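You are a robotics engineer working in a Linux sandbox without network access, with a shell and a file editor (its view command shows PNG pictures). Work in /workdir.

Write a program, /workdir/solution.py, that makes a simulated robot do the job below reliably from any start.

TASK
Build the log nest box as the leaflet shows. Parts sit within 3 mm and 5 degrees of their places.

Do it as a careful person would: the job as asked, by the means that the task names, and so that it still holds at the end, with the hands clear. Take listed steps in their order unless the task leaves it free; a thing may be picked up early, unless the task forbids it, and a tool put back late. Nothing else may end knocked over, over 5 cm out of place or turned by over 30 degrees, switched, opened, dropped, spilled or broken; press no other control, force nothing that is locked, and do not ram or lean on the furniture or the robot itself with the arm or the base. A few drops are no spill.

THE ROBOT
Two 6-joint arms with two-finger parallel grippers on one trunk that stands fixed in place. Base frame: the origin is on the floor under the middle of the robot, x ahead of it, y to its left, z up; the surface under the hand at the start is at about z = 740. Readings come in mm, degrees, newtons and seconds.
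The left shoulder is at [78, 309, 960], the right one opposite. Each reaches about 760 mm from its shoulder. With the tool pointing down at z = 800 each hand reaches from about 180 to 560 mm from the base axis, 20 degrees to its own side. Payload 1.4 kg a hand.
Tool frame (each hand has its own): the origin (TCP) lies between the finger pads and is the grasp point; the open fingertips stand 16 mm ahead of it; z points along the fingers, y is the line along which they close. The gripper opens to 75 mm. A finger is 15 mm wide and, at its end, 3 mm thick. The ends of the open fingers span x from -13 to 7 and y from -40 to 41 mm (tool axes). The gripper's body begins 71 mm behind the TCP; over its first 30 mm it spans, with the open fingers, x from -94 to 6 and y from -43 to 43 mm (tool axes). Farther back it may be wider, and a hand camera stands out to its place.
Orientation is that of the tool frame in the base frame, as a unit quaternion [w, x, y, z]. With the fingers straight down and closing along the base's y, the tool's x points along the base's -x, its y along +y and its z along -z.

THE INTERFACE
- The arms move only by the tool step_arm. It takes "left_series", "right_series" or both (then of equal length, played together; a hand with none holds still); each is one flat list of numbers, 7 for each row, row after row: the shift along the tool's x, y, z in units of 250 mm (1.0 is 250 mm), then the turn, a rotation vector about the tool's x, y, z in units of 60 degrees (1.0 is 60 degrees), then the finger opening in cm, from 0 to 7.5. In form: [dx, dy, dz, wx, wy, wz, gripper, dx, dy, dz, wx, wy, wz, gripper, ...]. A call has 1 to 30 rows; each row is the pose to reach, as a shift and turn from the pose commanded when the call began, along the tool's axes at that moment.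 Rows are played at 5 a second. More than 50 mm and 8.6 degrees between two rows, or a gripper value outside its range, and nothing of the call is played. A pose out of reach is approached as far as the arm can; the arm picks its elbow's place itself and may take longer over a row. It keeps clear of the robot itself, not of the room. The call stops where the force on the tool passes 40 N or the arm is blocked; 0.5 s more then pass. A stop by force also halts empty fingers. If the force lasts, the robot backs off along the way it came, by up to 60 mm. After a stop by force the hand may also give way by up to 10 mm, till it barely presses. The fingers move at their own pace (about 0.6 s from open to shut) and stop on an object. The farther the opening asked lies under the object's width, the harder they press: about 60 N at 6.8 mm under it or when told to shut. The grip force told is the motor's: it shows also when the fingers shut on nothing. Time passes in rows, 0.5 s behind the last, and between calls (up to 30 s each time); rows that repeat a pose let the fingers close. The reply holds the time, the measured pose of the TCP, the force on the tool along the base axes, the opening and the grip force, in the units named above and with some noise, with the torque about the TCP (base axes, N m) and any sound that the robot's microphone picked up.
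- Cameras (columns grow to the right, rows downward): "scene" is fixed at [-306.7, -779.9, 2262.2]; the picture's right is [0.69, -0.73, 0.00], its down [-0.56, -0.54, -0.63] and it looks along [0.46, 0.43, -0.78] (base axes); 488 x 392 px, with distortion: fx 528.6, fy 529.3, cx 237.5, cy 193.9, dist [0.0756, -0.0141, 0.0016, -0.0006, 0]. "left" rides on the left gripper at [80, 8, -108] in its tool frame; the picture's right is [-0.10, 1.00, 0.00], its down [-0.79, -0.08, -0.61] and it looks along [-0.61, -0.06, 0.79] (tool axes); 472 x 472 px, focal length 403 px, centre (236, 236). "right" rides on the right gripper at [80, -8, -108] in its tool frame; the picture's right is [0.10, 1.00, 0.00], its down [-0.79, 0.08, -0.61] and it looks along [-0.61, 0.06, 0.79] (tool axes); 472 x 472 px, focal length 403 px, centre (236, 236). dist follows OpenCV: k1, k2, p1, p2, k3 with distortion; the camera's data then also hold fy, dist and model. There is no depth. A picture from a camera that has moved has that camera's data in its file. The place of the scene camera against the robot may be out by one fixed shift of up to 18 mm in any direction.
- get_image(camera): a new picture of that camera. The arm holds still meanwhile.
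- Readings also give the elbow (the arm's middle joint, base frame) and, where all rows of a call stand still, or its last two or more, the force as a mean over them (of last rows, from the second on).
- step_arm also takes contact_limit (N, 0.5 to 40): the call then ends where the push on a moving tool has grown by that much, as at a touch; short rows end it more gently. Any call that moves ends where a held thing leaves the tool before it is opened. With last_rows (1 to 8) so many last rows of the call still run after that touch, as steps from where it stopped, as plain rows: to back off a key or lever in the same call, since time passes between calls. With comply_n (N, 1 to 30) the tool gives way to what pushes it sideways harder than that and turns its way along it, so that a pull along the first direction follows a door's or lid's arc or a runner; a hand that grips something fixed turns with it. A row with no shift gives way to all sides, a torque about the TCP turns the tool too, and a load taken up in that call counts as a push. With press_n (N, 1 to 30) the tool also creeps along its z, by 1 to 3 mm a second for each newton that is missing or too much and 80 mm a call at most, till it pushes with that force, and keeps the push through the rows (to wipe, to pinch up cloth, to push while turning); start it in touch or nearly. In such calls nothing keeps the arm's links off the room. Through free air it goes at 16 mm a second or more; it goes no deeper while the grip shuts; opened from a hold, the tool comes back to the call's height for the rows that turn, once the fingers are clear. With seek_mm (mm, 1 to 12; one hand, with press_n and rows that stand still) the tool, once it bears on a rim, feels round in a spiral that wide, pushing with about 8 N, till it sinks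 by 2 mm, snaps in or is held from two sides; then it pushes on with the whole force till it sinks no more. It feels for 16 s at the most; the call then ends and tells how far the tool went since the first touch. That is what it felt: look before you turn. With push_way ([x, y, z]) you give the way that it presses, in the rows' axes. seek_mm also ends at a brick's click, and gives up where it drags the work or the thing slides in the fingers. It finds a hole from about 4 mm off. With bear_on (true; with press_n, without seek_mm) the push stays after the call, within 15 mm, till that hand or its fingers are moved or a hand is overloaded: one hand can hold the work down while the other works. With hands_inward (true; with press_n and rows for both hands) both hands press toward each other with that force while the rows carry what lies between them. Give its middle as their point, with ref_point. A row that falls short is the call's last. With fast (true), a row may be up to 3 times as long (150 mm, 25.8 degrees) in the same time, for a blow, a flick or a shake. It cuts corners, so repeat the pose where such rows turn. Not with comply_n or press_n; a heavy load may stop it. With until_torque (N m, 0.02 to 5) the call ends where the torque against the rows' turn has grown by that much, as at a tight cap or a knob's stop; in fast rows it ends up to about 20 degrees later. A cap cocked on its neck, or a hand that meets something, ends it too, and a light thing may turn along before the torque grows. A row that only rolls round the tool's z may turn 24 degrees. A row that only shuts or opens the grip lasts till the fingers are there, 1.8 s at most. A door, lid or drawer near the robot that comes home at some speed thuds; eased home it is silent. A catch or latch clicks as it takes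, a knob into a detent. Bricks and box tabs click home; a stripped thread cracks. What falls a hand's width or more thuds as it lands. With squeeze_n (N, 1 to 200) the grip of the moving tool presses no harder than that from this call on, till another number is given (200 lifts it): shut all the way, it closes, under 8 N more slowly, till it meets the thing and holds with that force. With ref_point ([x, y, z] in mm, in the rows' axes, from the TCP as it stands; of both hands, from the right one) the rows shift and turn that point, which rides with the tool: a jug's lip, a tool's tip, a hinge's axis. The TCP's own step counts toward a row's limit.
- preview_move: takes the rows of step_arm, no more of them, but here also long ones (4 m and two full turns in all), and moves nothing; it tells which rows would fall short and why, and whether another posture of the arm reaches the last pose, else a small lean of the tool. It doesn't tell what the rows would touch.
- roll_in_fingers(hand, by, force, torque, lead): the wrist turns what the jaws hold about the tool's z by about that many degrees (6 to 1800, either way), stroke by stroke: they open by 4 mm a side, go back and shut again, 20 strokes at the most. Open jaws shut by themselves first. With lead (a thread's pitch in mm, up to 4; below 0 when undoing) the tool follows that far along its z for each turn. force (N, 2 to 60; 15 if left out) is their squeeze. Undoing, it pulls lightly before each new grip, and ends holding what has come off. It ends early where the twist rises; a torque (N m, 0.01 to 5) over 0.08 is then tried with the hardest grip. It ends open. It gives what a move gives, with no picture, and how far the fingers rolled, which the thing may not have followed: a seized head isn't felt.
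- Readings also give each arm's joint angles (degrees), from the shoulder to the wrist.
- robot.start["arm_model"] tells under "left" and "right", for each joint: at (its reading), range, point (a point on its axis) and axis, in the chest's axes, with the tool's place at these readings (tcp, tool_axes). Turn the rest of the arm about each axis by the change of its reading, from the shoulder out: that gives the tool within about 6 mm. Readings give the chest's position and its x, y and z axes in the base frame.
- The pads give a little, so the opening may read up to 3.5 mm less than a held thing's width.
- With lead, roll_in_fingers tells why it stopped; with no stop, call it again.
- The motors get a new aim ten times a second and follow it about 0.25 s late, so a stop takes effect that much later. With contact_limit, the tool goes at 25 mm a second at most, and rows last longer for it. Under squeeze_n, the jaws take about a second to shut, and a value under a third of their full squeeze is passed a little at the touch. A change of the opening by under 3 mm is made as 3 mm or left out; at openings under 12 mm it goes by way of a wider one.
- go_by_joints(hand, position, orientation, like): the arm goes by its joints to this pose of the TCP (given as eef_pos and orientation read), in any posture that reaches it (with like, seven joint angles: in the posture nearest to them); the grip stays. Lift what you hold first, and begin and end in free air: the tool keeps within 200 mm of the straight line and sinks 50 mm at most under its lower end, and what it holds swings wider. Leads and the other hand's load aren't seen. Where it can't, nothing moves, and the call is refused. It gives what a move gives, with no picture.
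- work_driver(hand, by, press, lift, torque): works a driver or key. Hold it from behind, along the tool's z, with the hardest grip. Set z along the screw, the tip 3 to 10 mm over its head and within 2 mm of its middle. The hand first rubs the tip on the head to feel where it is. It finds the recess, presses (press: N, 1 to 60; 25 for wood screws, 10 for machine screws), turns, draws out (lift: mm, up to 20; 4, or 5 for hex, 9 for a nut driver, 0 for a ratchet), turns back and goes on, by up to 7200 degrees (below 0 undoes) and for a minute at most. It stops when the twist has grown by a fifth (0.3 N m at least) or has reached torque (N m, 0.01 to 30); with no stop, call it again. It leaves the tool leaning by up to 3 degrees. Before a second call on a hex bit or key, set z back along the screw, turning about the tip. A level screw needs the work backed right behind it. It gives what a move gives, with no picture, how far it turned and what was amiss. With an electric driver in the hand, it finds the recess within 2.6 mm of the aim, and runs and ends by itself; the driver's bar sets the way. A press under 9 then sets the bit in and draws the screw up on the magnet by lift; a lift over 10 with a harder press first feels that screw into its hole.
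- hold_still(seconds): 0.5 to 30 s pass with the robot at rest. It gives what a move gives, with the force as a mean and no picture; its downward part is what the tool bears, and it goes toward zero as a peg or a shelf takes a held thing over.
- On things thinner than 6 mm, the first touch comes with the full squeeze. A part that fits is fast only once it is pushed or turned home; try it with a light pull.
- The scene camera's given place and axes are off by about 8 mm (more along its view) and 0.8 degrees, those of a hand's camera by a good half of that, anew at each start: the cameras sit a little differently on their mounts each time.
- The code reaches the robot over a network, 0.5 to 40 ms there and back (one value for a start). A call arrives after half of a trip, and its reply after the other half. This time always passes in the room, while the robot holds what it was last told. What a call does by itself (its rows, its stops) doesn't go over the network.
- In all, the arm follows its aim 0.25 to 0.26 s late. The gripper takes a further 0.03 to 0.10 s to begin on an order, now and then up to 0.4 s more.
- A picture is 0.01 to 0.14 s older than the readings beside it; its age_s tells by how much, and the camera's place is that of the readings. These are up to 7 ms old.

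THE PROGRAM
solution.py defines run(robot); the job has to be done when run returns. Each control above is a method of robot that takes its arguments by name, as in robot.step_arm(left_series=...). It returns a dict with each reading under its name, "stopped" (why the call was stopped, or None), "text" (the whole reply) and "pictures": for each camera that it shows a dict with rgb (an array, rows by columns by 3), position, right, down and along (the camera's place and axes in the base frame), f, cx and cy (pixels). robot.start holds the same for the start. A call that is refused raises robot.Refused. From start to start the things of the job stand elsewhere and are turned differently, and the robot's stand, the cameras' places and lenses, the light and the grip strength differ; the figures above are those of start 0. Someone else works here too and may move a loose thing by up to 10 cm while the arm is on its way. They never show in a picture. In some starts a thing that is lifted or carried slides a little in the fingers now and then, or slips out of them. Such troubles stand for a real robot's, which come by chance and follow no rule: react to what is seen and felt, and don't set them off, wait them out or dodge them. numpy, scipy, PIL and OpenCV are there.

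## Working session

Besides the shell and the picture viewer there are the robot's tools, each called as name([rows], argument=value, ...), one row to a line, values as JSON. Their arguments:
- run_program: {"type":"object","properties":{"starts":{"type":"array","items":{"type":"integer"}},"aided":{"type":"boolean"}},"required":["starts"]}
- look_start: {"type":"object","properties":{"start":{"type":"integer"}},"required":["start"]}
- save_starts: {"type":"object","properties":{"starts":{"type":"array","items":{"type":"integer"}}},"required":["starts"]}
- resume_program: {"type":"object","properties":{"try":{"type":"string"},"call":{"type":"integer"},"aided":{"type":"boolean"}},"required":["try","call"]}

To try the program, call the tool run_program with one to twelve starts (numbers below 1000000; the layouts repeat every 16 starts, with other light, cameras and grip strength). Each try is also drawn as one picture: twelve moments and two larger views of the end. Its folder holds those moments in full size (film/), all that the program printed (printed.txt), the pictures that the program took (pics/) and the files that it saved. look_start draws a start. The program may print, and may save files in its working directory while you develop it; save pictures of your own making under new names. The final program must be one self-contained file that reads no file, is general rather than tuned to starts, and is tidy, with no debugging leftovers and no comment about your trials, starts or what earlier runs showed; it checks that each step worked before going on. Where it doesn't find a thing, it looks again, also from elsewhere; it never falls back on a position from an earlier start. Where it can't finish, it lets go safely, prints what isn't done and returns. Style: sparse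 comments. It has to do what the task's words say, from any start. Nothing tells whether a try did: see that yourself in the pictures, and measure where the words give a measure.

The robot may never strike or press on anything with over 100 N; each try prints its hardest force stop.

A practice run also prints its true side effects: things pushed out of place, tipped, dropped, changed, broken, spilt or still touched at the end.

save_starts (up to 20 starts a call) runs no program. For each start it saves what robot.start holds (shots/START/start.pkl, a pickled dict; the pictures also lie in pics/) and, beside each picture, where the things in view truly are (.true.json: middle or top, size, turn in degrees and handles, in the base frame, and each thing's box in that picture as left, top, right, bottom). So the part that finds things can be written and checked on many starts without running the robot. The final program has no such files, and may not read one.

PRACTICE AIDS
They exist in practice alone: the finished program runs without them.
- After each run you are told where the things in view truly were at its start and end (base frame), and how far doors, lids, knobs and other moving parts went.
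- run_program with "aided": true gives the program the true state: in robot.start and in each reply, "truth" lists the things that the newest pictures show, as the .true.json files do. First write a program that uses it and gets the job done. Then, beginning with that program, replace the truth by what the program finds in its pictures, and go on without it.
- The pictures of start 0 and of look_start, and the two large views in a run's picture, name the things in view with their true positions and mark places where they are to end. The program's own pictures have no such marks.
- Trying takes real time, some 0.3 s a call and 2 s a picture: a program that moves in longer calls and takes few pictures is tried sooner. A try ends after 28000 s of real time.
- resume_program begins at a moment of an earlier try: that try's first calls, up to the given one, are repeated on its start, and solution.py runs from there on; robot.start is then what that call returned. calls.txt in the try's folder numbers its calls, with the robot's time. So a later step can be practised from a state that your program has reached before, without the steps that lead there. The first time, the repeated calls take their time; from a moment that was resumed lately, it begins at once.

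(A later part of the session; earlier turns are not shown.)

```bash
cd /workdir && cat src/f_task.py; cat mk.py
```

```text
# ---------------------------------------------------------------- the job

NOTCHES = {"long": LONG_NOTCH, "short": SHORT_NOTCH, "gable": SHORT_NOTCH, "ridge": LONG_NOTCH, "roof": LONG_NOTCH}
IN_HAND = np.diag([2.5, 0.4, 2.5, 1.2, 2.5, 0.7]) ** 2
IN_SEAT = np.diag([0.9, 0.9, 0.5, 1.5, 0.3, 0.6]) ** 2


class GiveUp(Exception):
    """The job cannot be finished."""


class Builder:
    def __init__(self, robot):
        self.robot, self.world = robot, World()
        self.hands = [Hand(robot, name, self.world) for name in SIDE]
        self.planner, self.seats = Planner(self.world, self.hands), []
        self.lookouts = {}

    @property
    def floor(self):
        return next((p for p in self.world.parts if p.kind == "floor"), None)

    # ---- getting about

    def travel(self, hand, q, grip=None, exact=False):
        for other in self.hands:
            if other is not hand and np.abs(other.joints - other.home).max() > 5:
                other.play(self.planner.route(other, other.home))
        path, pace = self.planner.route(hand, q), 0.8 if hand.held else 1.0
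        if exact:
            hand.settle(path, grip, pace)
        else:
            hand.play(path + [q], grip, pace)
        if hand.adrift or np.abs(hand.joints - q).max() > (1 if exact else 2.5):
            note('resync', hand.adrift, hand.joints - q)  #D
            hand.jump(q)
            if exact:
                hand.settle([q])

    def recover(self, hand):
        """After a stop the commanded pose is unknown: rise into free air and set it anew."""
        for _ in range(3):
            try:
                hand.play(self.planner.raised(hand, hand.joints, min(hand.pose[2, 3] + 60, 1000)))
                hand.jump(np.clip(hand.joints, JOINT_MIN + 3, JOINT_MAX - 3))
                return
            except (Stopped, self.robot.Refused):
                continue

    # ---- finding the parts

    def prepare(self):
        for hand in sorted(self.hands, key=lambda h: -h.side * h.reading[1, 3]):
            hand.jump(hand.home)
        for hand in self.hands:
            shots = [(self.robot.start["pictures"][hand.name], self.robot.start[hand.name + "_gripper_width"])]
            self.travel(hand, inverse(hand.side, polar(hand.side, -15, 280, 1000)))
            shots.append((hand.snap(), hand.opening))
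            hand.camera.calibrate([(View(picture, hand.camera, opening), opening) for picture, opening in shots])
            hand.look(shots[1][0])
            for bearing, radius, pitch in ((-42, 350, 3), (-15, 395, 8), (10, 300, 0)):
                self.travel(hand, inverse(hand.side, polar(hand.side, bearing, radius, 990, pitch)), 0)
                hand.look()

    def lookouts_of(self, hand):
        """Many poses to look from, as joints, and the pixels hidden with shut and with open fingers."""
        if hand not in self.lookouts:
            tools = np.array([polar(hand.side, *RNG.uniform((-65, 150, 935, 0), (55, 500, 1020, 22))) @
                              turn("z", RNG.uniform(-70, 70)) for _ in range(900)])
            q = inverse(hand.side, tools)
            fine = (joint_room(q) > 3) & (tools[:, 0, 3] > 190) & (tools[:, 1, 3] * hand.side > -90)
            self.lookouts[hand] = (q[fine], tools[fine], {g: hand.camera.hidden(hand.view, g) for g in (0, 75)})
        return self.lookouts[hand]

    def best_lookout(self, targets, cells=()):
        """The view that shows most: whole (part, worth) targets, best from the side, and points on the table."""
        world, best = self.world, (0.05, None, None, None, None)
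        room = cv2.distanceTransform(world.table_top().astype(np.uint8), cv2.DIST_L2, 5)
        for hand in self.hands:
            qs, tools, hidden = self.lookouts_of(hand)
            eyes = hand.pose @ inv(hand.reading) @ tools @ hand.camera.mount
            backs, view = np.linalg.inv(eyes), hand.view
            safe = (np.abs(tools[:, 1, 3]) < 430) | (room[world.cell_of(tools[:, :3, 3] * [0, 1, 0] + [450, 0, 0])] > 7)
            effort = np.abs(qs - hand.joints).max(1) / 200 + 0.3 * (np.abs(hand.joints - hand.home).max() < 5)

            def shown(points, grip):
                points = swept(backs, points)
                uv = view.pixels(points)
                inside = (np.abs(uv - view.middle) < 215).all(-1) & (points[..., 2] > 100) & (points[..., 2] < 480)
                return inside & ~view.lookup(grow(hidden[grip], 10), uv)

            for grip in hidden:
                score, hits = 0.02 * shown(np.reshape(cells, (-1, 3)), grip).sum(1), np.zeros((len(targets), len(qs)), bool)
                for k, (part, worth) in enumerate(targets):
                    hits[k] = shown(apply(part.pose, part.shape.skin[::9] * [1.15, 1, 1]), grip).all(1)
                    towards = eyes[:, :3, 3] - part.middle
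                    score = score + hits[k] * worth * (0.3 + np.abs(towards @ part.pose[:3, 1]) / norm(towards))
                score = score * safe / (1 + effort) * RNG.uniform(0.8, 1, len(qs))
                i = score.argmax()
                if score[i] > best[0]:
                    best = (score[i], hand, qs[i], grip, hits[:, i])
        return best[1:]

    def search(self, looks, enough=lambda: False):
        """Look about until all parts are known, or enough of them."""
        world = self.world
        for _ in range(looks):
            if not world.missing() or enough():
                return
            top = world.table_top()
            leads = [p for p in world.leads if p.tries < 4 and not grow(~top, 1)[world.cell_of(p.middle)]]
            unseen = ((world.searched == 0) & grow(top, 3))[::3, ::3]
            cells = np.c_[world.cells[::3, ::3][unseen], np.full(unseen.sum(), TABLE)]
            hand, q, grip, hits = self.best_lookout([(p, 1.5 / (1 + p.tries)) for p in leads], cells)
            if hand is None:
                world.searched[:], world.leads, world.upset = 0, [], True
                continue
            for lead in itertools.compress(leads, hits):
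                lead.tries += 1
            note('search', world.missing(), len(leads), 'leads', hits.sum(), 'hits', len(cells), 'cells')  #D
            self.travel(hand, q, grip)
            hand.look()

    def holed_gable(self):
        """The loose gable with the entrance hole, once the pictures tell."""
        for _ in range(6):
            gables = [p for p in self.world.parts if p.kind == "gable"]
            marks = [p.hole[0] / (p.hole[1] + 1e-6) for p in gables]
            unsure = [p for p, mark in zip(gables, marks) if p.hole[1] < 0.5 and mark < 0.2 and p.parent is None]
            if not unsure or len(gables) < 2:
                break
            hand, q, grip, _ = self.best_lookout([(unsure[0], 1)])
            if hand:
                self.travel(hand, q, grip)
                hand.look()
        note('holes', marks, [p.hole[1] for p in gables])  #D
        return gables[int(np.argmax(marks))] if len(gables) > 1 or (marks and marks[0] > 0.11) else None

    # ---- taking and setting down

    def approach(self, plan):
        """Bring the open fingers round a part; False if it is no longer there."""
        hand, part = plan.hand, plan.part
        built, back = isinstance(part.parent, Part), BACK_OFF[part.kind]

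        def away():
            return shift(z=back) @ part.pose @ plan.tool if built else part.pose @ plan.tool @ shift(z=-back)

        planned = part.pose
        for attempt in range(3):
            q = hand.solve(away())
            if joint_room(q) < -3:
                return False
            self.travel(hand, q, plan.opening, exact=True)
            hand.look()
            if part not in self.world.parts or norm(part.pose[:3, 3] - planned[:3, 3]) > 15:
                return False
            miss = to_twist(inv(hand.pose) @ away())
            note('approach', part.kind, 'miss', miss, 'seen', part.seen, 'q %.2f %.2f' % (part.quality, hand.view.quality))  #D
            if hand.view.quality > 0.5 and norm(miss[:3]) < 5 and norm(miss[3:]) < 2.5:
                break
        if norm(miss[:2]) > 12:
            return False
        hand.glide(part.pose @ plan.tool, 9)
        miss = to_twist(inv(hand.pose) @ part.pose @ plan.tool)
        note('at grasp', miss)  #D
        if norm(miss[:3]) > (1.5 if plan.tilt else 3):
            hand.play(hand.dither(hand.solve(part.pose @ plan.tool, hand.joints), 1.7, 5))
            note('at grasp', to_twist(inv(hand.pose) @ part.pose @ plan.tool))  #D
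        return True

    def pinch(self, plan, force=200):
        hand = plan.hand
        hand.fingers(0, squeeze_n=force)
        note('pinch width', hand.opening, 'tilt', plan.tilt, 'pitch %.0f' % (np.arcsin(abs(plan.tool[0, 2])) / RAD))  #D
        return abs(hand.opening - GRASPS[plan.part.kind].width) < 2.5 or (plan.tilt != 0 and 12 < hand.opening < 30)

    def let_go(self, hand, opening, rise, along_fingers=False):
        hand.fingers(opening)
        hand.held = None
        hand.glide(hand.pose @ shift(z=-rise) if along_fingers else shift(z=rise) @ hand.pose, 14)

    def pick(self, plan):
        hand, part, world = plan.hand, plan.part, self.world
        part.tries += 1
        if not self.approach(plan):
            return False
        built = isinstance(part.parent, Part)
        if not self.pinch(plan):
            world.loosen(part, flat_spread(part.local, 6, 4))
            self.let_go(hand, plan.opening, BACK_OFF[part.kind], not built)
            hand.look()
            return False
        if part.seat:
            part.seat.part, part.seat = None, None
        world.put(part, hand, self.in_fingers(hand, part), IN_HAND + np.diag([0, 0, 0, plan.tilt / 4, 0, 0]) ** 2)
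        hand.held = part
        way = between(hand.pose, shift(z=36) @ hand.pose if built else shift(z=10) @ hand.pose @ shift(z=-38), 14)
        hand.play(hand.leading(hand.line(way[-1], 14)))
        before = part.local  #D
        hand.look()
        note('in hand', to_twist(inv(before) @ part.local), 'seen', part.seen, 'q %.2f' % part.quality, 'w', hand.opening)  #D
        return self.still_holds(hand)

    @staticmethod
    def in_fingers(hand, part):
        """Pose in the tool's frame of a part that the pads have centred and turned flat between them."""
        m, width = inv(hand.pose) @ part.pose, GRASPS[part.kind].width
        middle = apply(m, part.shape.centre * [1, 1, 0] + [0, 0, apply(inv(m), np.array([0, 0, 8.0]))[2]])
        axis = np.cross(m[:3, 1], [0, np.sign(m[1, 1]), 0])
        angle = np.arcsin(norm(axis)) / RAD
        left = np.clip((hand.opening - width + 0.3) / 0.27, 0, angle) if hand.opening > width + 1 else 0
        square = from_twist(np.r_[0, 0, 0, axis / (norm(axis) + 1e-9) * (angle - left)])
        return shift(*middle * [1, 0, 1]) @ square @ shift(*-middle) @ m

    def still_holds(self, hand):
        if hand.held and hand.opening < 9:
            note('DROPPED', hand.held.kind, hand.held.middle)  #D
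            self.world.lose(hand.held)
            hand.held = None
        return hand.held is not None

    def carry(self, hand, goal):
        """Bring the held part to a pose and look; False if it was lost on the way."""
        q = hand.solve(goal @ inv(hand.held.local))
        if joint_room(q) < -3:
            return False
        self.travel(hand, q, exact=True)
        if self.still_holds(hand):
            self.world.loosen(hand.held, np.diag([0.7, 0.05, 0.7, 0.1, 0.7, 0.1]) ** 2)
            hand.look()
        return self.still_holds(hand)

    def set_down(self, plan):
        hand, part, world = plan.hand, plan.part, self.world
        if not self.carry(hand, shift(z=30) @ plan.goal):
            return False
        hand.glide(shift(z=-1.5) @ plan.goal @ inv(part.local), 7)
        at = part.pose
        world.put(part, None, on_table(*at[:2, 3], heading(at)), flat_spread(at, 3, 2))
        self.let_go(hand, plan.opening, BACK_OFF[part.kind], True)
        hand.look()
        note('set down', part.kind, part in world.parts, part.middle, 'q %.2f' % part.quality)  #D
        part.tries = 0
        return part in world.parts

    def relocate(self, part, usable, keep_out=()):
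        """Move a loose part to a free place where usable(pose) holds."""
        planner, best = self.planner, None
        spots, room = planner.spots(part, keep_out)
        bodies = planner.obstacles(part)
        for hand in self.hands:
            radius = norm(spots[:, :2, 3] - axis_of(hand.side)[:2])
            effort = norm(spots[:, :3, 3] - part.middle) / 400 + np.abs(radius - 370) / 150 + 2 * np.exp((21 - room) / 14)
            for plan in itertools.islice(planner.takes(hand, part), 0, 9, 3):
                turned = inverse(hand.side, spots @ plan.tool)
                order = np.flatnonzero(joint_room(turned) > 8)
                cost = plan.cost + effort[order] + np.abs(turned[order, 5]) / 70 + RNG.random(len(order)) * 0.3
                for k in np.argsort(cost)[:400:8]:
                    goal = spots[order[k]]
                    if best and cost[k] >= best.cost:
                        break
                    tool = goal @ plan.tool
                    if planner.can_work(hand, tool, tool @ shift(z=-55), plan.opening, bodies, 5) and usable(goal):
                        plan.goal, plan.cost, best = goal, cost[k], plan
                        break
        note('relocate', part.kind, part.middle, best and (best.hand.name, best.tilt, best.goal[:2, 3], round(best.cost, 1)))  #D
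        return best is not None and self.pick(best) and self.set_down(best)

    def slide(self, plan):
        """Pinch a broad part and draw it over the table to the plan's goal."""
        hand, part = plan.hand, plan.part
        if not self.approach(plan):
            return
        if self.pinch(plan, 14 if plan.tilt else 200):
            hold = inv(part.pose) @ shift(z=1.5) @ hand.pose
            path = [hand.solve(m @ hold) for m in between(part.pose, plan.goal, 14)]
            hand.play(hand.leading(list(itertools.takewhile(lambda q: joint_room(q) > -3, path))))
            at = hand.pose @ inv(hold)
            self.world.put(part, None, on_table(*at[:2, 3], heading(at)), flat_spread(at, 7, 5))
        self.let_go(hand, plan.opening, BACK_OFF[part.kind], True)
        hand.look()
        note('slid', part.kind, part in self.world.parts, part.middle, heading(part.pose), 'goal', plan.goal[:2, 3], heading(plan.goal))  #D

    def slide_plan(self, part, goal):
        plans, grasps, bodies = [], GRASPS[part.kind], self.planner.obstacles(part)
        for hand in self.hands:
            allowed = self.planner.reaches(hand, goal @ grasps.tool, 5)
            for plan in self.planner.takes(hand, part, allowed=allowed):
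                way = [m @ plan.tool for m in between(part.pose, goal, 30)]
                if min(joint_room(hand.solve(m)) for m in way) > 2 and clearance(swept(way, hand_points(plan.opening)), bodies) > 6:
                    plan.goal = goal
                    plans.append(plan)
                    break
        return min(plans, key=lambda p: p.cost, default=None)

    # ---- the building site

    def seats_for(self, site):
        """The entrance faces the robot."""
        return make_seats(1 if site[:2, 1] @ [-1, 0.1] > 0 else -1)

    def strain(self, site):
        """How awkward the hardest seats are to reach with the floor at a pose."""
        total = 0
        for seat in self.seats_for(site)[-8:]:
            grasps, level = GRASPS[seat.kind], self.planner.level(seat.kind)
            hand = self.hands[seat.kind in ("short", "roof")]
            tools = site @ seat.local @ grasps.tool[level]
            fine = self.planner.reaches(hand, tools, 14) & self.planner.reaches(hand, shift(z=40) @ tools, 9)
            total += grasps.cost[level][fine].min(initial=30)
        return total

    def in_the_way(self, part, goal, margin, end_margin):
        way = between(part.pose, goal, 25)
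        return [p for p in self.world.loose() if p is not part and (
            clearance(apply(p.pose, p.shape.skin), [(part.shape, m) for m in way]) < margin or
            clearance(apply(p.pose, p.shape.skin), [(part.shape, goal)]) < end_margin)]

    def choose_site(self):
        floor, edge = self.floor, cv2.distanceTransform(self.world.table_top().astype(np.uint8), cv2.DIST_L2, 5) * CELL
        yaw, sites = heading(floor.pose), [floor.pose]
        sites += [on_table(x, y, yaw - wrap(yaw, 90)) for x in range(340, 480, 15) for y in range(-60, 61, 20)]
        costs = []
        for site in sites:
            inside = edge[self.world.cell_of(apply(site, floor.shape.corners))].min()
            costs.append(0.5 * self.strain(site) + max(0, 28 - inside) + (site is not sites[0]) * 0.7 +
                         0.7 * len(self.in_the_way(floor, site, 8, 22)))
        note('site', sites[int(np.argmin(costs))][:2, 3], min(costs), 'now', costs[0], floor.middle)  #D
        return sites[int(np.argmin(costs))]

    def usable(self, part, seats, site):
        """A test of whether a part at a pose could later be taken to its seats."""
        seat = [s for s in seats if s.kind == part.kind and (s.part is None or s.part is part)][-1]
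        bodies = [b for b in self.planner.obstacles(part, self.floor) if b[1][2, 3] < TABLE + 12]
        bodies += [(SHAPES[s.kind], site @ s.local) for s in seats[:seats.index(seat)]] + [(SHAPES["floor"], site)]
        grasps, level = GRASPS[part.kind], self.planner.level(part.kind)
        allowed = {hand: level & (self.planner.reaches(hand, site @ seat.local @ grasps.tool, 11) |
                                  self.planner.reaches(hand, site @ seat.local @ HALF_TURN @ grasps.tool, 11))
                   for hand in self.hands}
        return lambda at: any(next(self.planner.takes(hand, part, bodies, at, allowed[hand]), None) for hand in self.hands)

    def set_up_site(self):
        """Bring the floor to where both arms can build on it, clearing its way first."""
        site = None
        for attempt in range(16):
            self.search(16 if attempt == 0 else 3)
            self.search(40, lambda: self.floor)
            floor = self.floor
            if floor is None:
                raise GiveUp("the floor was not found")
            if site is None or attempt == 9:
                site = self.choose_site()
            miss = to_twist(inv(site) @ floor.pose)
            if norm(miss[:3]) < 12 and abs(miss[5]) < 6:
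                return
            way = [(floor.shape, m) for m in between(floor.pose, site, 30)] + [(SITE_SURROUND, site)]
            blockers = sorted(self.in_the_way(floor, site, 8, 22), key=lambda p: (p.tries, p.middle[0]))
            plan = None if blockers else self.slide_plan(floor, site)
            if blockers:
                blockers[0].tries += 1
                self.guarded(self.relocate, blockers[0], self.usable(blockers[0], self.seats_for(site), site), way)
            elif plan:
                self.guarded(self.slide, plan)
            else:
                halfway = between(floor.pose, site, 35)
                plan = next(filter(None, (self.slide_plan(floor, m) for m in halfway[-2::-1])), None)
                if plan is None:
                    raise GiveUp("the floor is out of reach")
                self.guarded(self.slide, plan)

    def guarded(self, action, *arguments):
        """Run one action; after a stop or with a part still in hand, get back to a safe state."""
        try:
            done = action(*arguments)
        except (Stopped, self.robot.Refused) as reason:
            note('STOPPED', reason)  #D
            done = False
            for hand in self.hands:
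                self.still_holds(hand)
                if np.abs(hand.joints - hand.home).max() > 5:
                    if not hand.held:
                        hand.grip = max(hand.opening, 30)
                    self.recover(hand)
        return done

    # ---- seating a part

    def target(self, seat):
        """The seat's pose on the floor, moved most of the way to where its supports really are."""
        local = seat.local
        if len(seat.below) == 2 and all(s.part for s in seat.below):
            notch = []
            for s in seat.below:
                crossing = apply(inv(s.local), local[:3, 3]) * [1, 0, 0] + [0, 0, 21]
                if s.part.local[:3, 0] @ s.local[:3, 0] < 0:
                    crossing[0] *= -1
                notch.append(apply(inv(local) @ s.part.local, crossing))
            a, b = sorted(notch, key=lambda n: n[0])
            middle = np.clip((a + b) / 2 * 0.7, -1.5, 1.5)
            local = local @ shift(*middle[:2]) @ turn("z", np.clip(0.7 * (b[1] - a[1]) / (b[0] - a[0]) / RAD, -1, 1))
        return self.floor.pose @ local

    def misfit(self, part, goal):
        """How far the part's two notches are from their places, along the goal's axes."""
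        notches = box((-NOTCHES[part.kind], NOTCHES[part.kind]), (0,), (5,))
        return apply(inv(goal) @ part.pose, notches) - notches

    def seat_part(self, plan, seat):
        hand, part, world, floor = plan.hand, plan.part, self.world, self.floor
        flip = np.eye(4) if plan.goal[:3, 0] @ self.target(seat)[:3, 0] > 0 else HALF_TURN

        def goal():
            return self.target(seat) @ flip

        def joints_for(height):
            return hand.solve(shift(z=height) @ goal() @ inv(part.local), hand.joints)

        def report(tag):  #D
            note(tag, self.misfit(part, goal()).ravel(), 'roll %.1f' % to_twist(inv(goal()) @ part.pose)[3], 'q %.2f/%.2f' % (hand.view.quality, part.quality), part.seen)  #D

        if not self.carry(hand, shift(z=36) @ goal()):
            return False
        report('hover')  #D
        for attempt in range(6):
            for _ in range(3):
                hand.settle([joints_for(19)])
                hand.look()
                if not self.still_holds(hand):
                    return False
                report('above')  #D
                miss = self.misfit(part, goal())
                if np.abs(miss[:, :2]).max() < 2.5 and np.abs(miss[:, 2] - 19).max() < 5:
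                    break
            heights = np.r_[16, 13, np.linspace(10.5, 2.5, 15), 1, -1, -3, -3]
            path = np.array(hand.leading([joints_for(h) for h in heights], 0.02))
            radius, phase = np.r_[0, 0, np.linspace(2.2, 4.5 + attempt / 2, 15), 2, 1, 0, 0], np.arange(len(heights)) * 72 * RAD
            path[:, 3:5] += np.c_[np.cos(phase) / 240, np.sin(phase) / 166] * radius[:, None] / RAD
            hand.play(path)
            report('felt')  #D
            world.loosen(floor, flat_spread(floor.local, 0.8, 0.4))
            world.loosen(part, np.diag([0.2, 0.05, 0.2, 0.1, 0.3, 0.1]) ** 2)
            hand.look()
            report('down')  #D
            if self.misfit(part, goal())[:, 2].max() < 3:
                break
            hand.glide(shift(z=19) @ goal() @ inv(part.local), 7)
        world.put(part, floor, inv(floor.pose) @ part.pose, np.diag([2, 2, 3, 3, 2, 1.0]) ** 2)
        self.let_go(hand, GRASPS[part.kind].width + 13, 50)
        world.loosen(floor, flat_spread(floor.local, 1, 0.5))
        hand.look()
        report('released')  #D
        world.put(part, floor, seat.local @ flip, IN_SEAT)
        seat.part, part.seat = part, seat
        return True

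    def fill(self, seat):
        for attempt in range(8):
            def candidates():
                parts = self.world.loose(seat.kind)
                if seat.kind == "gable" and len(parts) > 1:
                    holed = self.holed_gable()
                    parts = [p for p in parts if (p is holed) == seat.holed]
                return parts

            self.search(40, candidates)
            parts, site = candidates(), self.floor.pose
            if not parts:
                raise GiveUp(f"no part was found for the {seat.name}")
            goal = self.target(seat)
            plans = [self.planner.transfer(p, goal, self.above(seat, p)) for p in parts]
            plans = sorted(filter(None, plans), key=lambda p: p.cost + norm(p.part.middle - site[:3, 3]) / 70 + p.part.tries)
            note('---', seat.name, 'plans', len(plans), plans and (plans[0].hand.name, plans[0].part.middle, round(plans[0].cost, 1)))  #D
            if not plans:
                part = min(parts, key=lambda p: p.middle[0] + 50 * p.tries)
                part.tries += 1
                self.guarded(self.relocate, part, self.usable(part, self.seats, site), [(SITE_SURROUND, site)])
            elif self.guarded(self.pick, plans[0]) and self.guarded(self.seat_part, plans[0], seat):
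                return
        raise GiveUp(f"the {seat.name} could not be seated")

    def above(self, seat, part):
        """What a hand must keep clear of at a seat: not the parts right under its fingers."""
        under = [s.part for s in self.seats if s.part and norm(s.local[:2, 3] - seat.local[:2, 3]) < 5]
        return self.planner.obstacles(part, self.floor, *under)

    def build(self):
        self.prepare()
        checkpoint(self)  #D
        self.carry_on()

    def carry_on(self):
        if not self.seats:
            self.set_up_site()
            self.seats = self.seats_for(self.floor.pose)
        for seat in self.seats:
            if seat.part is None:
                checkpoint(self)  #D
                self.fill(seat)


SITE_SURROUND = Shape([(OTHER, box((-125, 125), (-130, 130), (0, 100)))])


def run(robot):
    Builder(robot).build()
import sys,glob,re,shutil,os,time
src=''.join(open(f).read() for f in sorted(glob.glob('/workdir/src/[a-x]_*.py')))
if sys.argv[1:2]==['final']:
    src=''.join(l for l in src.splitlines(True) if not l.rstrip().endswith('#D'))
    src=re.sub(r'\n\n\n(?= )','\n\n',src)
else:
    src="import os;os.environ['OPENBLAS_NUM_THREADS']='1'\n"+src+open('/workdir/dev/wrap.py').read()+'RESUME=%r\nDEV=None\n'%(os.path.abspath(sys.argv[1]) if len(sys.argv)>1 and sys.argv[1]!='-' else None)
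    for f in sys.argv[2:]: src+=open(f).read()
open('/workdir/solution.py','w').write(src);compile(src,'solution.py','exec')
os.makedirs('/workdir/old',exist_ok=True);shutil.copy('/workdir/solution.py','/workdir/old/%s.py'%time.strftime('%d_%H%M%S'))
```

```bash
cd /workdir && cat dev/wrap.py dev/lib.py dev/vw.py dev/sm.py dev/dims.py dev/dims2.py dev/ed.py dev/idn.py; ls runs; ls start0 start0/pics; du -sh runs; df -h . | tail -1
```

```text
# ---- development wrapper
import pickle as _pk, time as _t, os as _os, sys as _sys, traceback as _tb
np.set_printoptions(precision=1,suppress=True,linewidth=200,legacy='1.25')
class Rec:
    def __init__(s,robot,n=0): s.r=robot;s.start=robot.start;s.Refused=robot.Refused;s.n=n;s.log=[];s.clock=0
    def __getattr__(s,name):
        def call(**kw):
            try: o=getattr(s.r,name)(**kw)
            except s.Refused as e: s.log.append((name,kw,str(e)));raise
            s.n+=1;s.clock=o.get('clock',s.clock)
            if o.get('stopped'): note('STOP',o['stopped'],o['text'][-300:].replace('\n',' | '))
            c={k:v for k,v in o.items() if k!='pictures'};c['pictures']={h:{**p,'rgb':cv2.imencode('.png',p['rgb'])[1]} for h,p in o.get('pictures',{}).items()}
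            _pk.dump((name,kw,c),_LOG);_LOG.flush()
            return o
        return call
def note(*a):
    print('%d'%REC.n,*a,file=_NOTES,flush=True)
class _P(_pk.Pickler):
    def persistent_id(s,o):
        if isinstance(o,Rec): return 'robot'
        if isinstance(o,type) and globals().get(o.__name__) is o: return 'class:'+o.__name__
        if isinstance(o,Shape):
            for k,v in SHAPES.items():
                if v is o: return 'shape:'+k
class _U(_pk.Unpickler):
    def persistent_load(s,i): return REC if i=='robot' else SHAPES[i[6:]] if i.startswith('shape:') else globals()[i[6:]]
def checkpoint(b):
    note('checkpoint t=%.0f cpu=%.0f clock=%.0f'%(_t.time()-_T0,_t.process_time(),REC.clock))
    with open('ck_%04d.pkl'%REC.n,'wb') as f: _P(f).dump((b,RNG.bit_generator.state))
_look=Hand.look
def _dlook(self,picture=None):
    _look(self,picture);v=self.view;P=[p for p in self.world.parts if World.in_sight(v,p)]
    im=v.rgb[...,::-1].astype(np.uint8).copy();st=RNG.bit_generator.state
    _pk.dump((REC.n,self.name,v.eye,v.quality,[(p.kind,p.pose,p.fallen,type(p.parent).__name__,p.quality) for p in self.world.parts]),_VIEWS);_VIEWS.flush()
Hand.look=_dlook
_read=Hand.read
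def _dread(self,reply):
    _read(self,reply);print(REC.n,self.name,*np.r_[self.aim,self.joints,self.sag,reply[self.name+'_ft_force']].round(3),file=_MOVES,flush=True)
Hand.read=_dread
_run=run
def run(robot):
    global _MOVES,REC,_LOG,_NOTES,_T0,_VIEWS
    _T0=_t.time();_MOVES=open('moves.txt','w');_LOG=open('log.pkl','wb');_NOTES=open('notes.txt','w');_VIEWS=open('views.pkl','wb');REC=Rec(robot)
    _pk.dump(robot.start,open('start.pkl','wb'))
    try:
        if RESUME:
            REC.n=int(RESUME[-8:-4]);note('resume',REC.n);b,st=_U(open(RESUME,'rb')).load();RNG.bit_generator.state=st;DEV(b) if DEV else b.carry_on()
        else: _run(REC)
    except Exception:
        note(_tb.format_exc());print(_tb.format_exc().splitlines()[-1])
    note('END t=%.0f cpu=%.0f'%(_t.time()-_T0,_t.process_time()))
import os;os.environ['OPENBLAS_NUM_THREADS']='1'
import pickle,time,json,sys,glob
for f in sorted(glob.glob('/workdir/src/[a-x]_*.py')): exec(compile(open(f).read(),f,'exec'))
np.set_printoptions(precision=2,suppress=True,linewidth=200)
from mont import mont
def note(*a): print(*a)
def truth(s):
    T={}
    for c in ['scene','left','right']:
        for t in json.load(open(f'/workdir/shots/{s}/pics/000_{c}.true.json'))['things']:
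            n={'nest box floor':'floor','long log':'long','short log':'short','holed gable':'gable','plain gable':'gable'}[t['name']]
            T[tuple(t['centre'])]=(n,np.array([*t['centre'][:2],t['yaw']],float),t['name'])
    return list(T.values())
def overlay(view,world,eye,sc=1,text=''):
    im=cv2.resize(view.rgb[...,::-1].astype(np.uint8),None,fx=sc,fy=sc,interpolation=cv2.INTER_CUBIC)
    P=[p for p in world.parts if World.in_sight(view,p)]
    if P:
        e=view.edges([(p.shape,inv(eye)@p.pose) for p in P],range(len(P)),4 if sc==1 else 3)
        col=dict(long=(0,0,255),short=(255,0,255),gable=(0,140,0),ridge=(0,255,255),floor=(255,255,0),roof=(255,255,255))
        for u,b in zip(e.uv,e.body): cv2.circle(im,tuple(np.round(((u+.5)*sc-.5)*8).astype(int)),5,(0,0,0) if P[b].fallen else col[P[b].kind],-1,cv2.LINE_AA,3)
    im=np.ascontiguousarray(im[::-1,::-1]);cv2.putText(im,text,(5,18),0,.55,(0,255,255),2);return im
# python3 dev/vw.py run cols scale call call ... [crop=x0,y0,x1,y1] [raw]
import sys;sys.path.insert(0,'/workdir/dev')
from lib import *
from lg import stream
def load(d):
    V={v[0]:v for v in stream(d+'/views.pkl')}
    n0=int(open(d+'/notes.txt').read().split('resume ')[1].split()[0]) if 'resume ' in open(d+'/notes.txt').read(400) else 0
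    L={i:e for i,e in enumerate((e for e in stream(d+'/log.pkl') if not isinstance(e[2],str)),n0+1)}
    return V,L
def mkview(V,L,n):
    _,h,eye,q,parts=V[n][:5];pic=dict(L[n][2]['pictures'][h]);pic['rgb']=cv2.imdecode(pic['rgb'],1)
    k=max(i for i in L if i<n and h+'_gripper_width' in L[i][2]) if any(i<n for i in L) else None
    cam=Camera(SIDE[h]);v=View(pic,cam,L[k][2][h+'_gripper_width'] if k else 75);v.eye=eye
    w=World();w.parts=[Part(k,m,f) for k,m,f,_,_ in parts]
    return v,w,q,h
if __name__=='__main__':
    d,cols,sc=sys.argv[1],int(sys.argv[2]),float(sys.argv[3]);V,L=load(d);ims=[];crop=None;raw='raw' in sys.argv;both='both' in sys.argv
    for a in sys.argv[4:]:
        if a.startswith('crop='): crop=[int(int(x)*sc) for x in a[5:].split(',')]
    for a in sys.argv[4:]:
        if not a[0].isdigit(): continue
        lo,hi=map(int,(a.split('-')*2)[:2] if '-' in a else (a,a))
        for n in [n for n in V if lo<=n<=hi]:
            v,w,q,h=mkview(V,L,n)
            for r in ([True,False] if both else [raw]):
                im=overlay(v,World() if r else w,v.eye,sc)
                if crop: im=np.ascontiguousarray(im[crop[1]:crop[3],crop[0]:crop[2]])
                cv2.putText(im,'%d %s q%.2f'%(n,h[0],q),(5,18),0,.55,(0,255,255),2);ims.append(im)
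    mont(ims,cols,'/workdir/v/a.png')
import sys,re,glob,numpy as np
np.set_printoptions(precision=1,suppress=True,linewidth=200)
vec=lambda l:np.array(re.search(r'\[(.*?)\]',l)[1].split(),float)
S={k:[] for k in('above','felt','down','released','in hand','at grasp')};first=[]
for d in sys.argv[1:]:
    L=open(d+'/notes.txt').read().splitlines();out=[];cur=None;srch=0
    for l in L:
        n,_,r=l.partition(' ')
        if not n.isdigit():
            if 'Error' in l or 'GiveUp:' in l: out.append(l[-90:])
            continue
        for k in S:
            if r.startswith(k+' ['): S[k].append(vec(r))
        if r.startswith('search'): srch+=1;continue
        if srch: out.append('s%d'%srch);srch=0
        if r.startswith('---'):
            w=r.split();out.append('\n  %s:%s%s'%(n,w[1][0],w[3] if w[3].isdigit() else w[2][0])+('!' if 'plans 0' in r else r[r.find("('")+2]))
        elif r.startswith('above'): out.append('a')
        elif r.startswith('down'): out.append('D' if vec(r)[[2,5]].max()<3 else 'd')
        elif r.startswith('released'): out.append('' if np.abs(vec(r)).max()<2 else 'REL%s'%vec(r))
        elif r.startswith(('relocate','slid','site','STOP ','DROP','SHORT','resync','route','LOST','!')): out.append('<%s %s>'%(n,re.sub(r'array|\s+(?=\s)|\.\d*','',r)[:75]))
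        elif r.startswith('pinch') and not 16.5<float(r.split()[2])<18: out.append('<%s %s>'%(n,r))
        elif r.startswith('END'): out.append(r)
    print(d,re.sub(r'\n  (\d+:\w+ (a )+D +)(?=\n)',r' | \1',' '.join(out)).replace('a ','a'))
for k,v in S.items():
    v=np.array(v)
    if len(v):
        if k in('down','felt'): v=v[v[:,2]<3]
        print(k,len(v),'med',np.median(v,0),'sd',v.std(0))
# bundle-adjust shape parameters: python3 dev/dims.py kind run...
import sys;sys.path.insert(0,'/workdir/dev')
from vw import *
def obar(x0,x1,w,h,cy,cz,bl,by,bz,bl2=None):
    rim=np.array([(s*y,t*z) for s in(-1,1) for t in (-1,1) for y,z in((w/2,h/2-cz),(w/2-cy,h/2))])
    rows=[np.c_[np.full(8,x),rim+[0,0]] for x in (x0+bl,x1-(bl2 or bl))]
    if bl: rows+=[np.c_[np.full(8,x),rim*[1-by/(w/2),1-bz/(h/2)]] for x in (x0,x1)]
    return np.vstack(rows)+[0,0,h/2]
def logp(L,N,p):
    o=lambda a,b:obar(a,b,p['w'],p['h'],p['cy'],p['cz'],p['bl'],p['by'],p['bz'])
    a,b=N-p['wi'],N+p['wo']
    return [(WOOD,x) for x in [o(-a,a)]+both_ends(obar(b,L/2,p['w'],p['h'],p['cy'],p['cz'],p['bl2'],p['by'],p['bz'],p['bl3']),box((a-2,b+2),(-p['nw']/2,p['nw']/2),(p['nd'],p['h']-p['nd'])))]
LOG=dict(w=18,h=28,cy=4.1,cz=4.1,bl=1,bl2=1,bl3=1,by=.9,bz=1.4,wi=9.75,wo=9.75,nw=18,nd=7.3)
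def floorp(p):
    a,b=52-p['wi'],52+p['wo'];o=lambda a,b:obar(a,b,p['w'],28,p['cy'],p['cz'],0,0,0)
    S=[np.maximum(x-[0,0,14],[-999,-999,0])+[0,s*62,16] for x in [o(-a,a)]+both_ends(o(b,p['L']),box((a,b),(-p['w']/2,p['w']/2),(7,28-p['nd']))) for s in(-1,1)]
    return [(BROWN,box((-p['X'],p['X']),(-p['Y'],p['Y']),(p['z0'],p['z1'])))]+[(WOOD,x) for x in S]
def ridgep(p):
    o=lambda a,b:obar(a,b,p['w'],p['h'],p['cy'],p['cz'],p['bl'],p['by'],p['bz'])
    return [(RED,x) for x in [o(-p['a'],p['a'])]+both_ends(o(p['b'],87.5),box((p['a2'],p['b2']),(-p['nw']/2,p['nw']/2),(p['z0'],p['z1'])))]
MODELS={'long':(lambda p:logp(175,62,p),LOG),'short':(lambda p:logp(150,52,p),LOG),
 'floor':(floorp,dict(w=18,cy=4.1,cz=4.1,wi=10.25,wo=10.25,L=75,nd=7,X=85,Y=95,z0=0,z1=16)),
 'ridge':(ridgep,dict(w=14,h=16,cy=4,cz=4,bl=1.2,by=.7,bz=.8,a=52,b=73,a2=52,b2=73,nw=13.5,z0=.3,z1=15.7))}
if os.path.exists('/workdir/dev/dims2.py'): exec(open('/workdir/dev/dims2.py').read())
if __name__=='__main__':
    GAMMA=float(os.environ.get('G',2.2));import lib;lib.GAMMA=GAMMA
    kind=sys.argv[1];make,p=MODELS[kind];p=dict(p);names=list(p);D=[]
    for d in sys.argv[2:]:
        V,L=load(d);last=None
        for n,e in V.items():
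            for i,(k,m,f,par,pq) in enumerate(e[4]):
                c=apply(inv(e[2])@m,SHAPES[k].centre)
                if k==kind and pq>.55 and e[3]>.7 and not f and 60<c[2]<(330 if kind in('roof','floor') else 260) and np.abs(c[:2]/c[2]).max()<.5: D.append((d,n,i,par))
    D=[D[i] for i in RNG.permutation(len(D))];D=[x for x in D if x[3]=='Hand'][:25]+[x for x in D if x[3]!='Hand'][:70];print(len(D));W=[]
    for d in sys.argv[2:]:
        V,L=load(d)
        for dd,n,i,par in D:
            if dd==d:
                v,w,q,h=mkview(V,L,n);me=w.parts[i];W.append([v,[(x.kind,inv(v.eye)@x.pose) for x in w.parts if x is not me and World.in_sight(v,x)],inv(v.eye)@me.pose])
    for it in range(6):
        sh=Shape(make(p));C=np.vstack([c for _,c in make(p)]);dC=np.array([(np.vstack([c for _,c in make({**p,k:p[k]+.01})])-C)/.01 for k in names])
        ia,ib=[norm(sh.edges[:,j,None]-C[None]).argmin(1) for j in(0,1)];A,B=sh.edges[:,0],sh.edges[:,1]
        H,g,Q,S=np.eye(len(names))*2.,np.zeros(len(names)),[],[]
        for w in W:
            v,others,m=w;e=v.edges([(sh if k==kind else SHAPES[k],x) for k,x in others]+[(sh,m)],[len(others)],3)
            if len(e)<60: continue
            t=np.clip(((e.local[:,None]-A)*(B-A)).sum(2)/((B-A)**2).sum(1),0,1);j=norm(A+t[...,None]*(B-A)-e.local[:,None]).argmin(1);t=t[np.arange(len(j)),j][None,:,None]
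            mo=v.motion(e.points,m);rate=(mo*e.normal[:,:,None]).sum(1);rp=np.einsum('knc,nc->nk',dC[:,ia[j]]*(1-t)+dC[:,ib[j]]*t,rate[:,:3])
            cov=np.diag([2,2,2,1,1,1.])**2;x,_,_=v.refine(e,mo,cov,np.zeros(6));w[2]=m@from_twist(x)
            miss,wt=v.match(e,e.uv+mo@x,2.5 if it<2 else 1.5);wt=wt/(1+(miss/.9)**2)*np.where(e.lengthwise,.3,1)
            Hpp=rate.T@(rate*wt[:,None])+np.linalg.inv(cov);Hps=rate.T@(rp*wt[:,None]);K=np.linalg.solve(Hpp,Hps)
            H+=rp.T@(rp*wt[:,None])-Hps.T@K;g+=rp.T@(wt*miss)-K.T@(rate.T@(wt*miss));Q.append(e.good.mean());S.append(np.sqrt((wt*miss**2).sum()/wt.sum()))
        dx=np.linalg.solve(H,g)*1.3
        for k,x in zip(names,dx): p[k]+=x
        if it>1: print('q %.3f rms %.3f'%(np.mean(Q),np.mean(S)),' '.join('%s=%.2f'%(k,p[k]) for k in names))
    0 and print('sd',np.sqrt(np.diag(np.linalg.inv(H))))
def bbox(X,Y,z0,z1,b):
    return np.vstack([box((-X,X),(-Y,Y),(z0+b,z1-b)),box((-X+b,X-b),(-Y+b,Y-b),(z0,z1))])
def floorp(p):
    a,b=52-p['wi'],52+p['wo'];o=lambda a,b:obar(a,b,p['w'],28,p['cy'],p['cz'],p['bl'],p['by'],p['bz'])
    S=[np.maximum(x-[0,0,14],[-999,-999,0])+[0,s*62,16] for x in [o(-a,a)]+both_ends(o(b,p['L']),box((a-2,b+2),(-p['w']/2,p['w']/2),(7,28-p['nd']))) for s in(-1,1)]
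    return [(BROWN,bbox(p['X'],p['Y'],p['z0'],p['z1'],p['b']))]+[(WOOD,x) for x in S]
MODELS['floor']=(floorp,dict(w=18,cy=4.1,cz=4.1,bl=1,by=1,bz=1.2,wi=9.6,wo=9.6,L=75,nd=7.3,X=85,Y=95,z0=0,z1=16,b=1))
def ed(f,*pairs):
    f='/workdir/'+(f if '/' in f else 'src/'+f);s=open(f).read()
    for a,b in zip(pairs[::2],pairs[1::2]):
        if isinstance(a,tuple):
            assert s.count(a[0])==1,(s.count(a[0]),a[0]);i=s.index(a[0]);j=s.index(a[1],i) if a[1] else len(s);s=s[:i]+b+s[j:]
        else:
            assert s.count(a)==1,(s.count(a),a);s=s.replace(a,b)
    open(f,'w').write(s)
import sys;sys.path.insert(0,'/workdir/dev')
from vw import *
import types
d=sys.argv[1];V,L=load(d);ims=[]
for n in [int(a) for a in sys.argv[2:] if a[0].isdigit()]:
    v,w0,q,h=mkview(V,L,n);w=World();w.upset='upset' in sys.argv
    for p in w0.parts:
        if 'no'+p.kind not in sys.argv: w.put(p,None,p.local,np.eye(6)*.01)
    cam=Camera(SIDE[h]);hand=types.SimpleNamespace(pose=v.eye@inv(cam.mount),camera=cam,side=SIDE[h],joints=np.array([0,20,90,60,90,0.]),lag=np.zeros(6))
    w.tool_spread=lambda h:np.diag(WOBBLE**2)*.3;w.fit=lambda *a:None;J=World.judge;G=[]
    def judge(view,bodies,kind,m,doubt):
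        r=J(view,bodies,kind,m,doubt);print(n,kind,m[:2,3],round(heading(m)),'score %.0f'%r[0],r[2],DBG[-1:] if r[0] else '');G.append((r[0],Part(kind,r[1])));return r
    DBG=[];import lib;lib.DBG=DBG
    w.judge=judge;w.find_new(hand,v);w2=World();w2.parts=[p for p in w.parts if p not in w0.parts]+w.leads
    ims.append(overlay(v,w2,v.eye,1.3))
mont(ims,min(3,len(ims)),'/workdir/v/a.png')
002_start1
003_start0
004_start3
005_start3
006_start0
006_start12
006_start2
006_start5
007_start0
007_start5
008_start0
009_start0
009_start1
009_start3
009_start4
010_start0
010_start1
010_start3
010_start4
010_start6
010_start7
start0:
pics

start0/pics:
000_left.json
000_left.png
000_right.json
000_right.png
000_scene.json
000_scene.png
2.2G	runs
/dev/vda        252G  4.2G   77G   6% /
```

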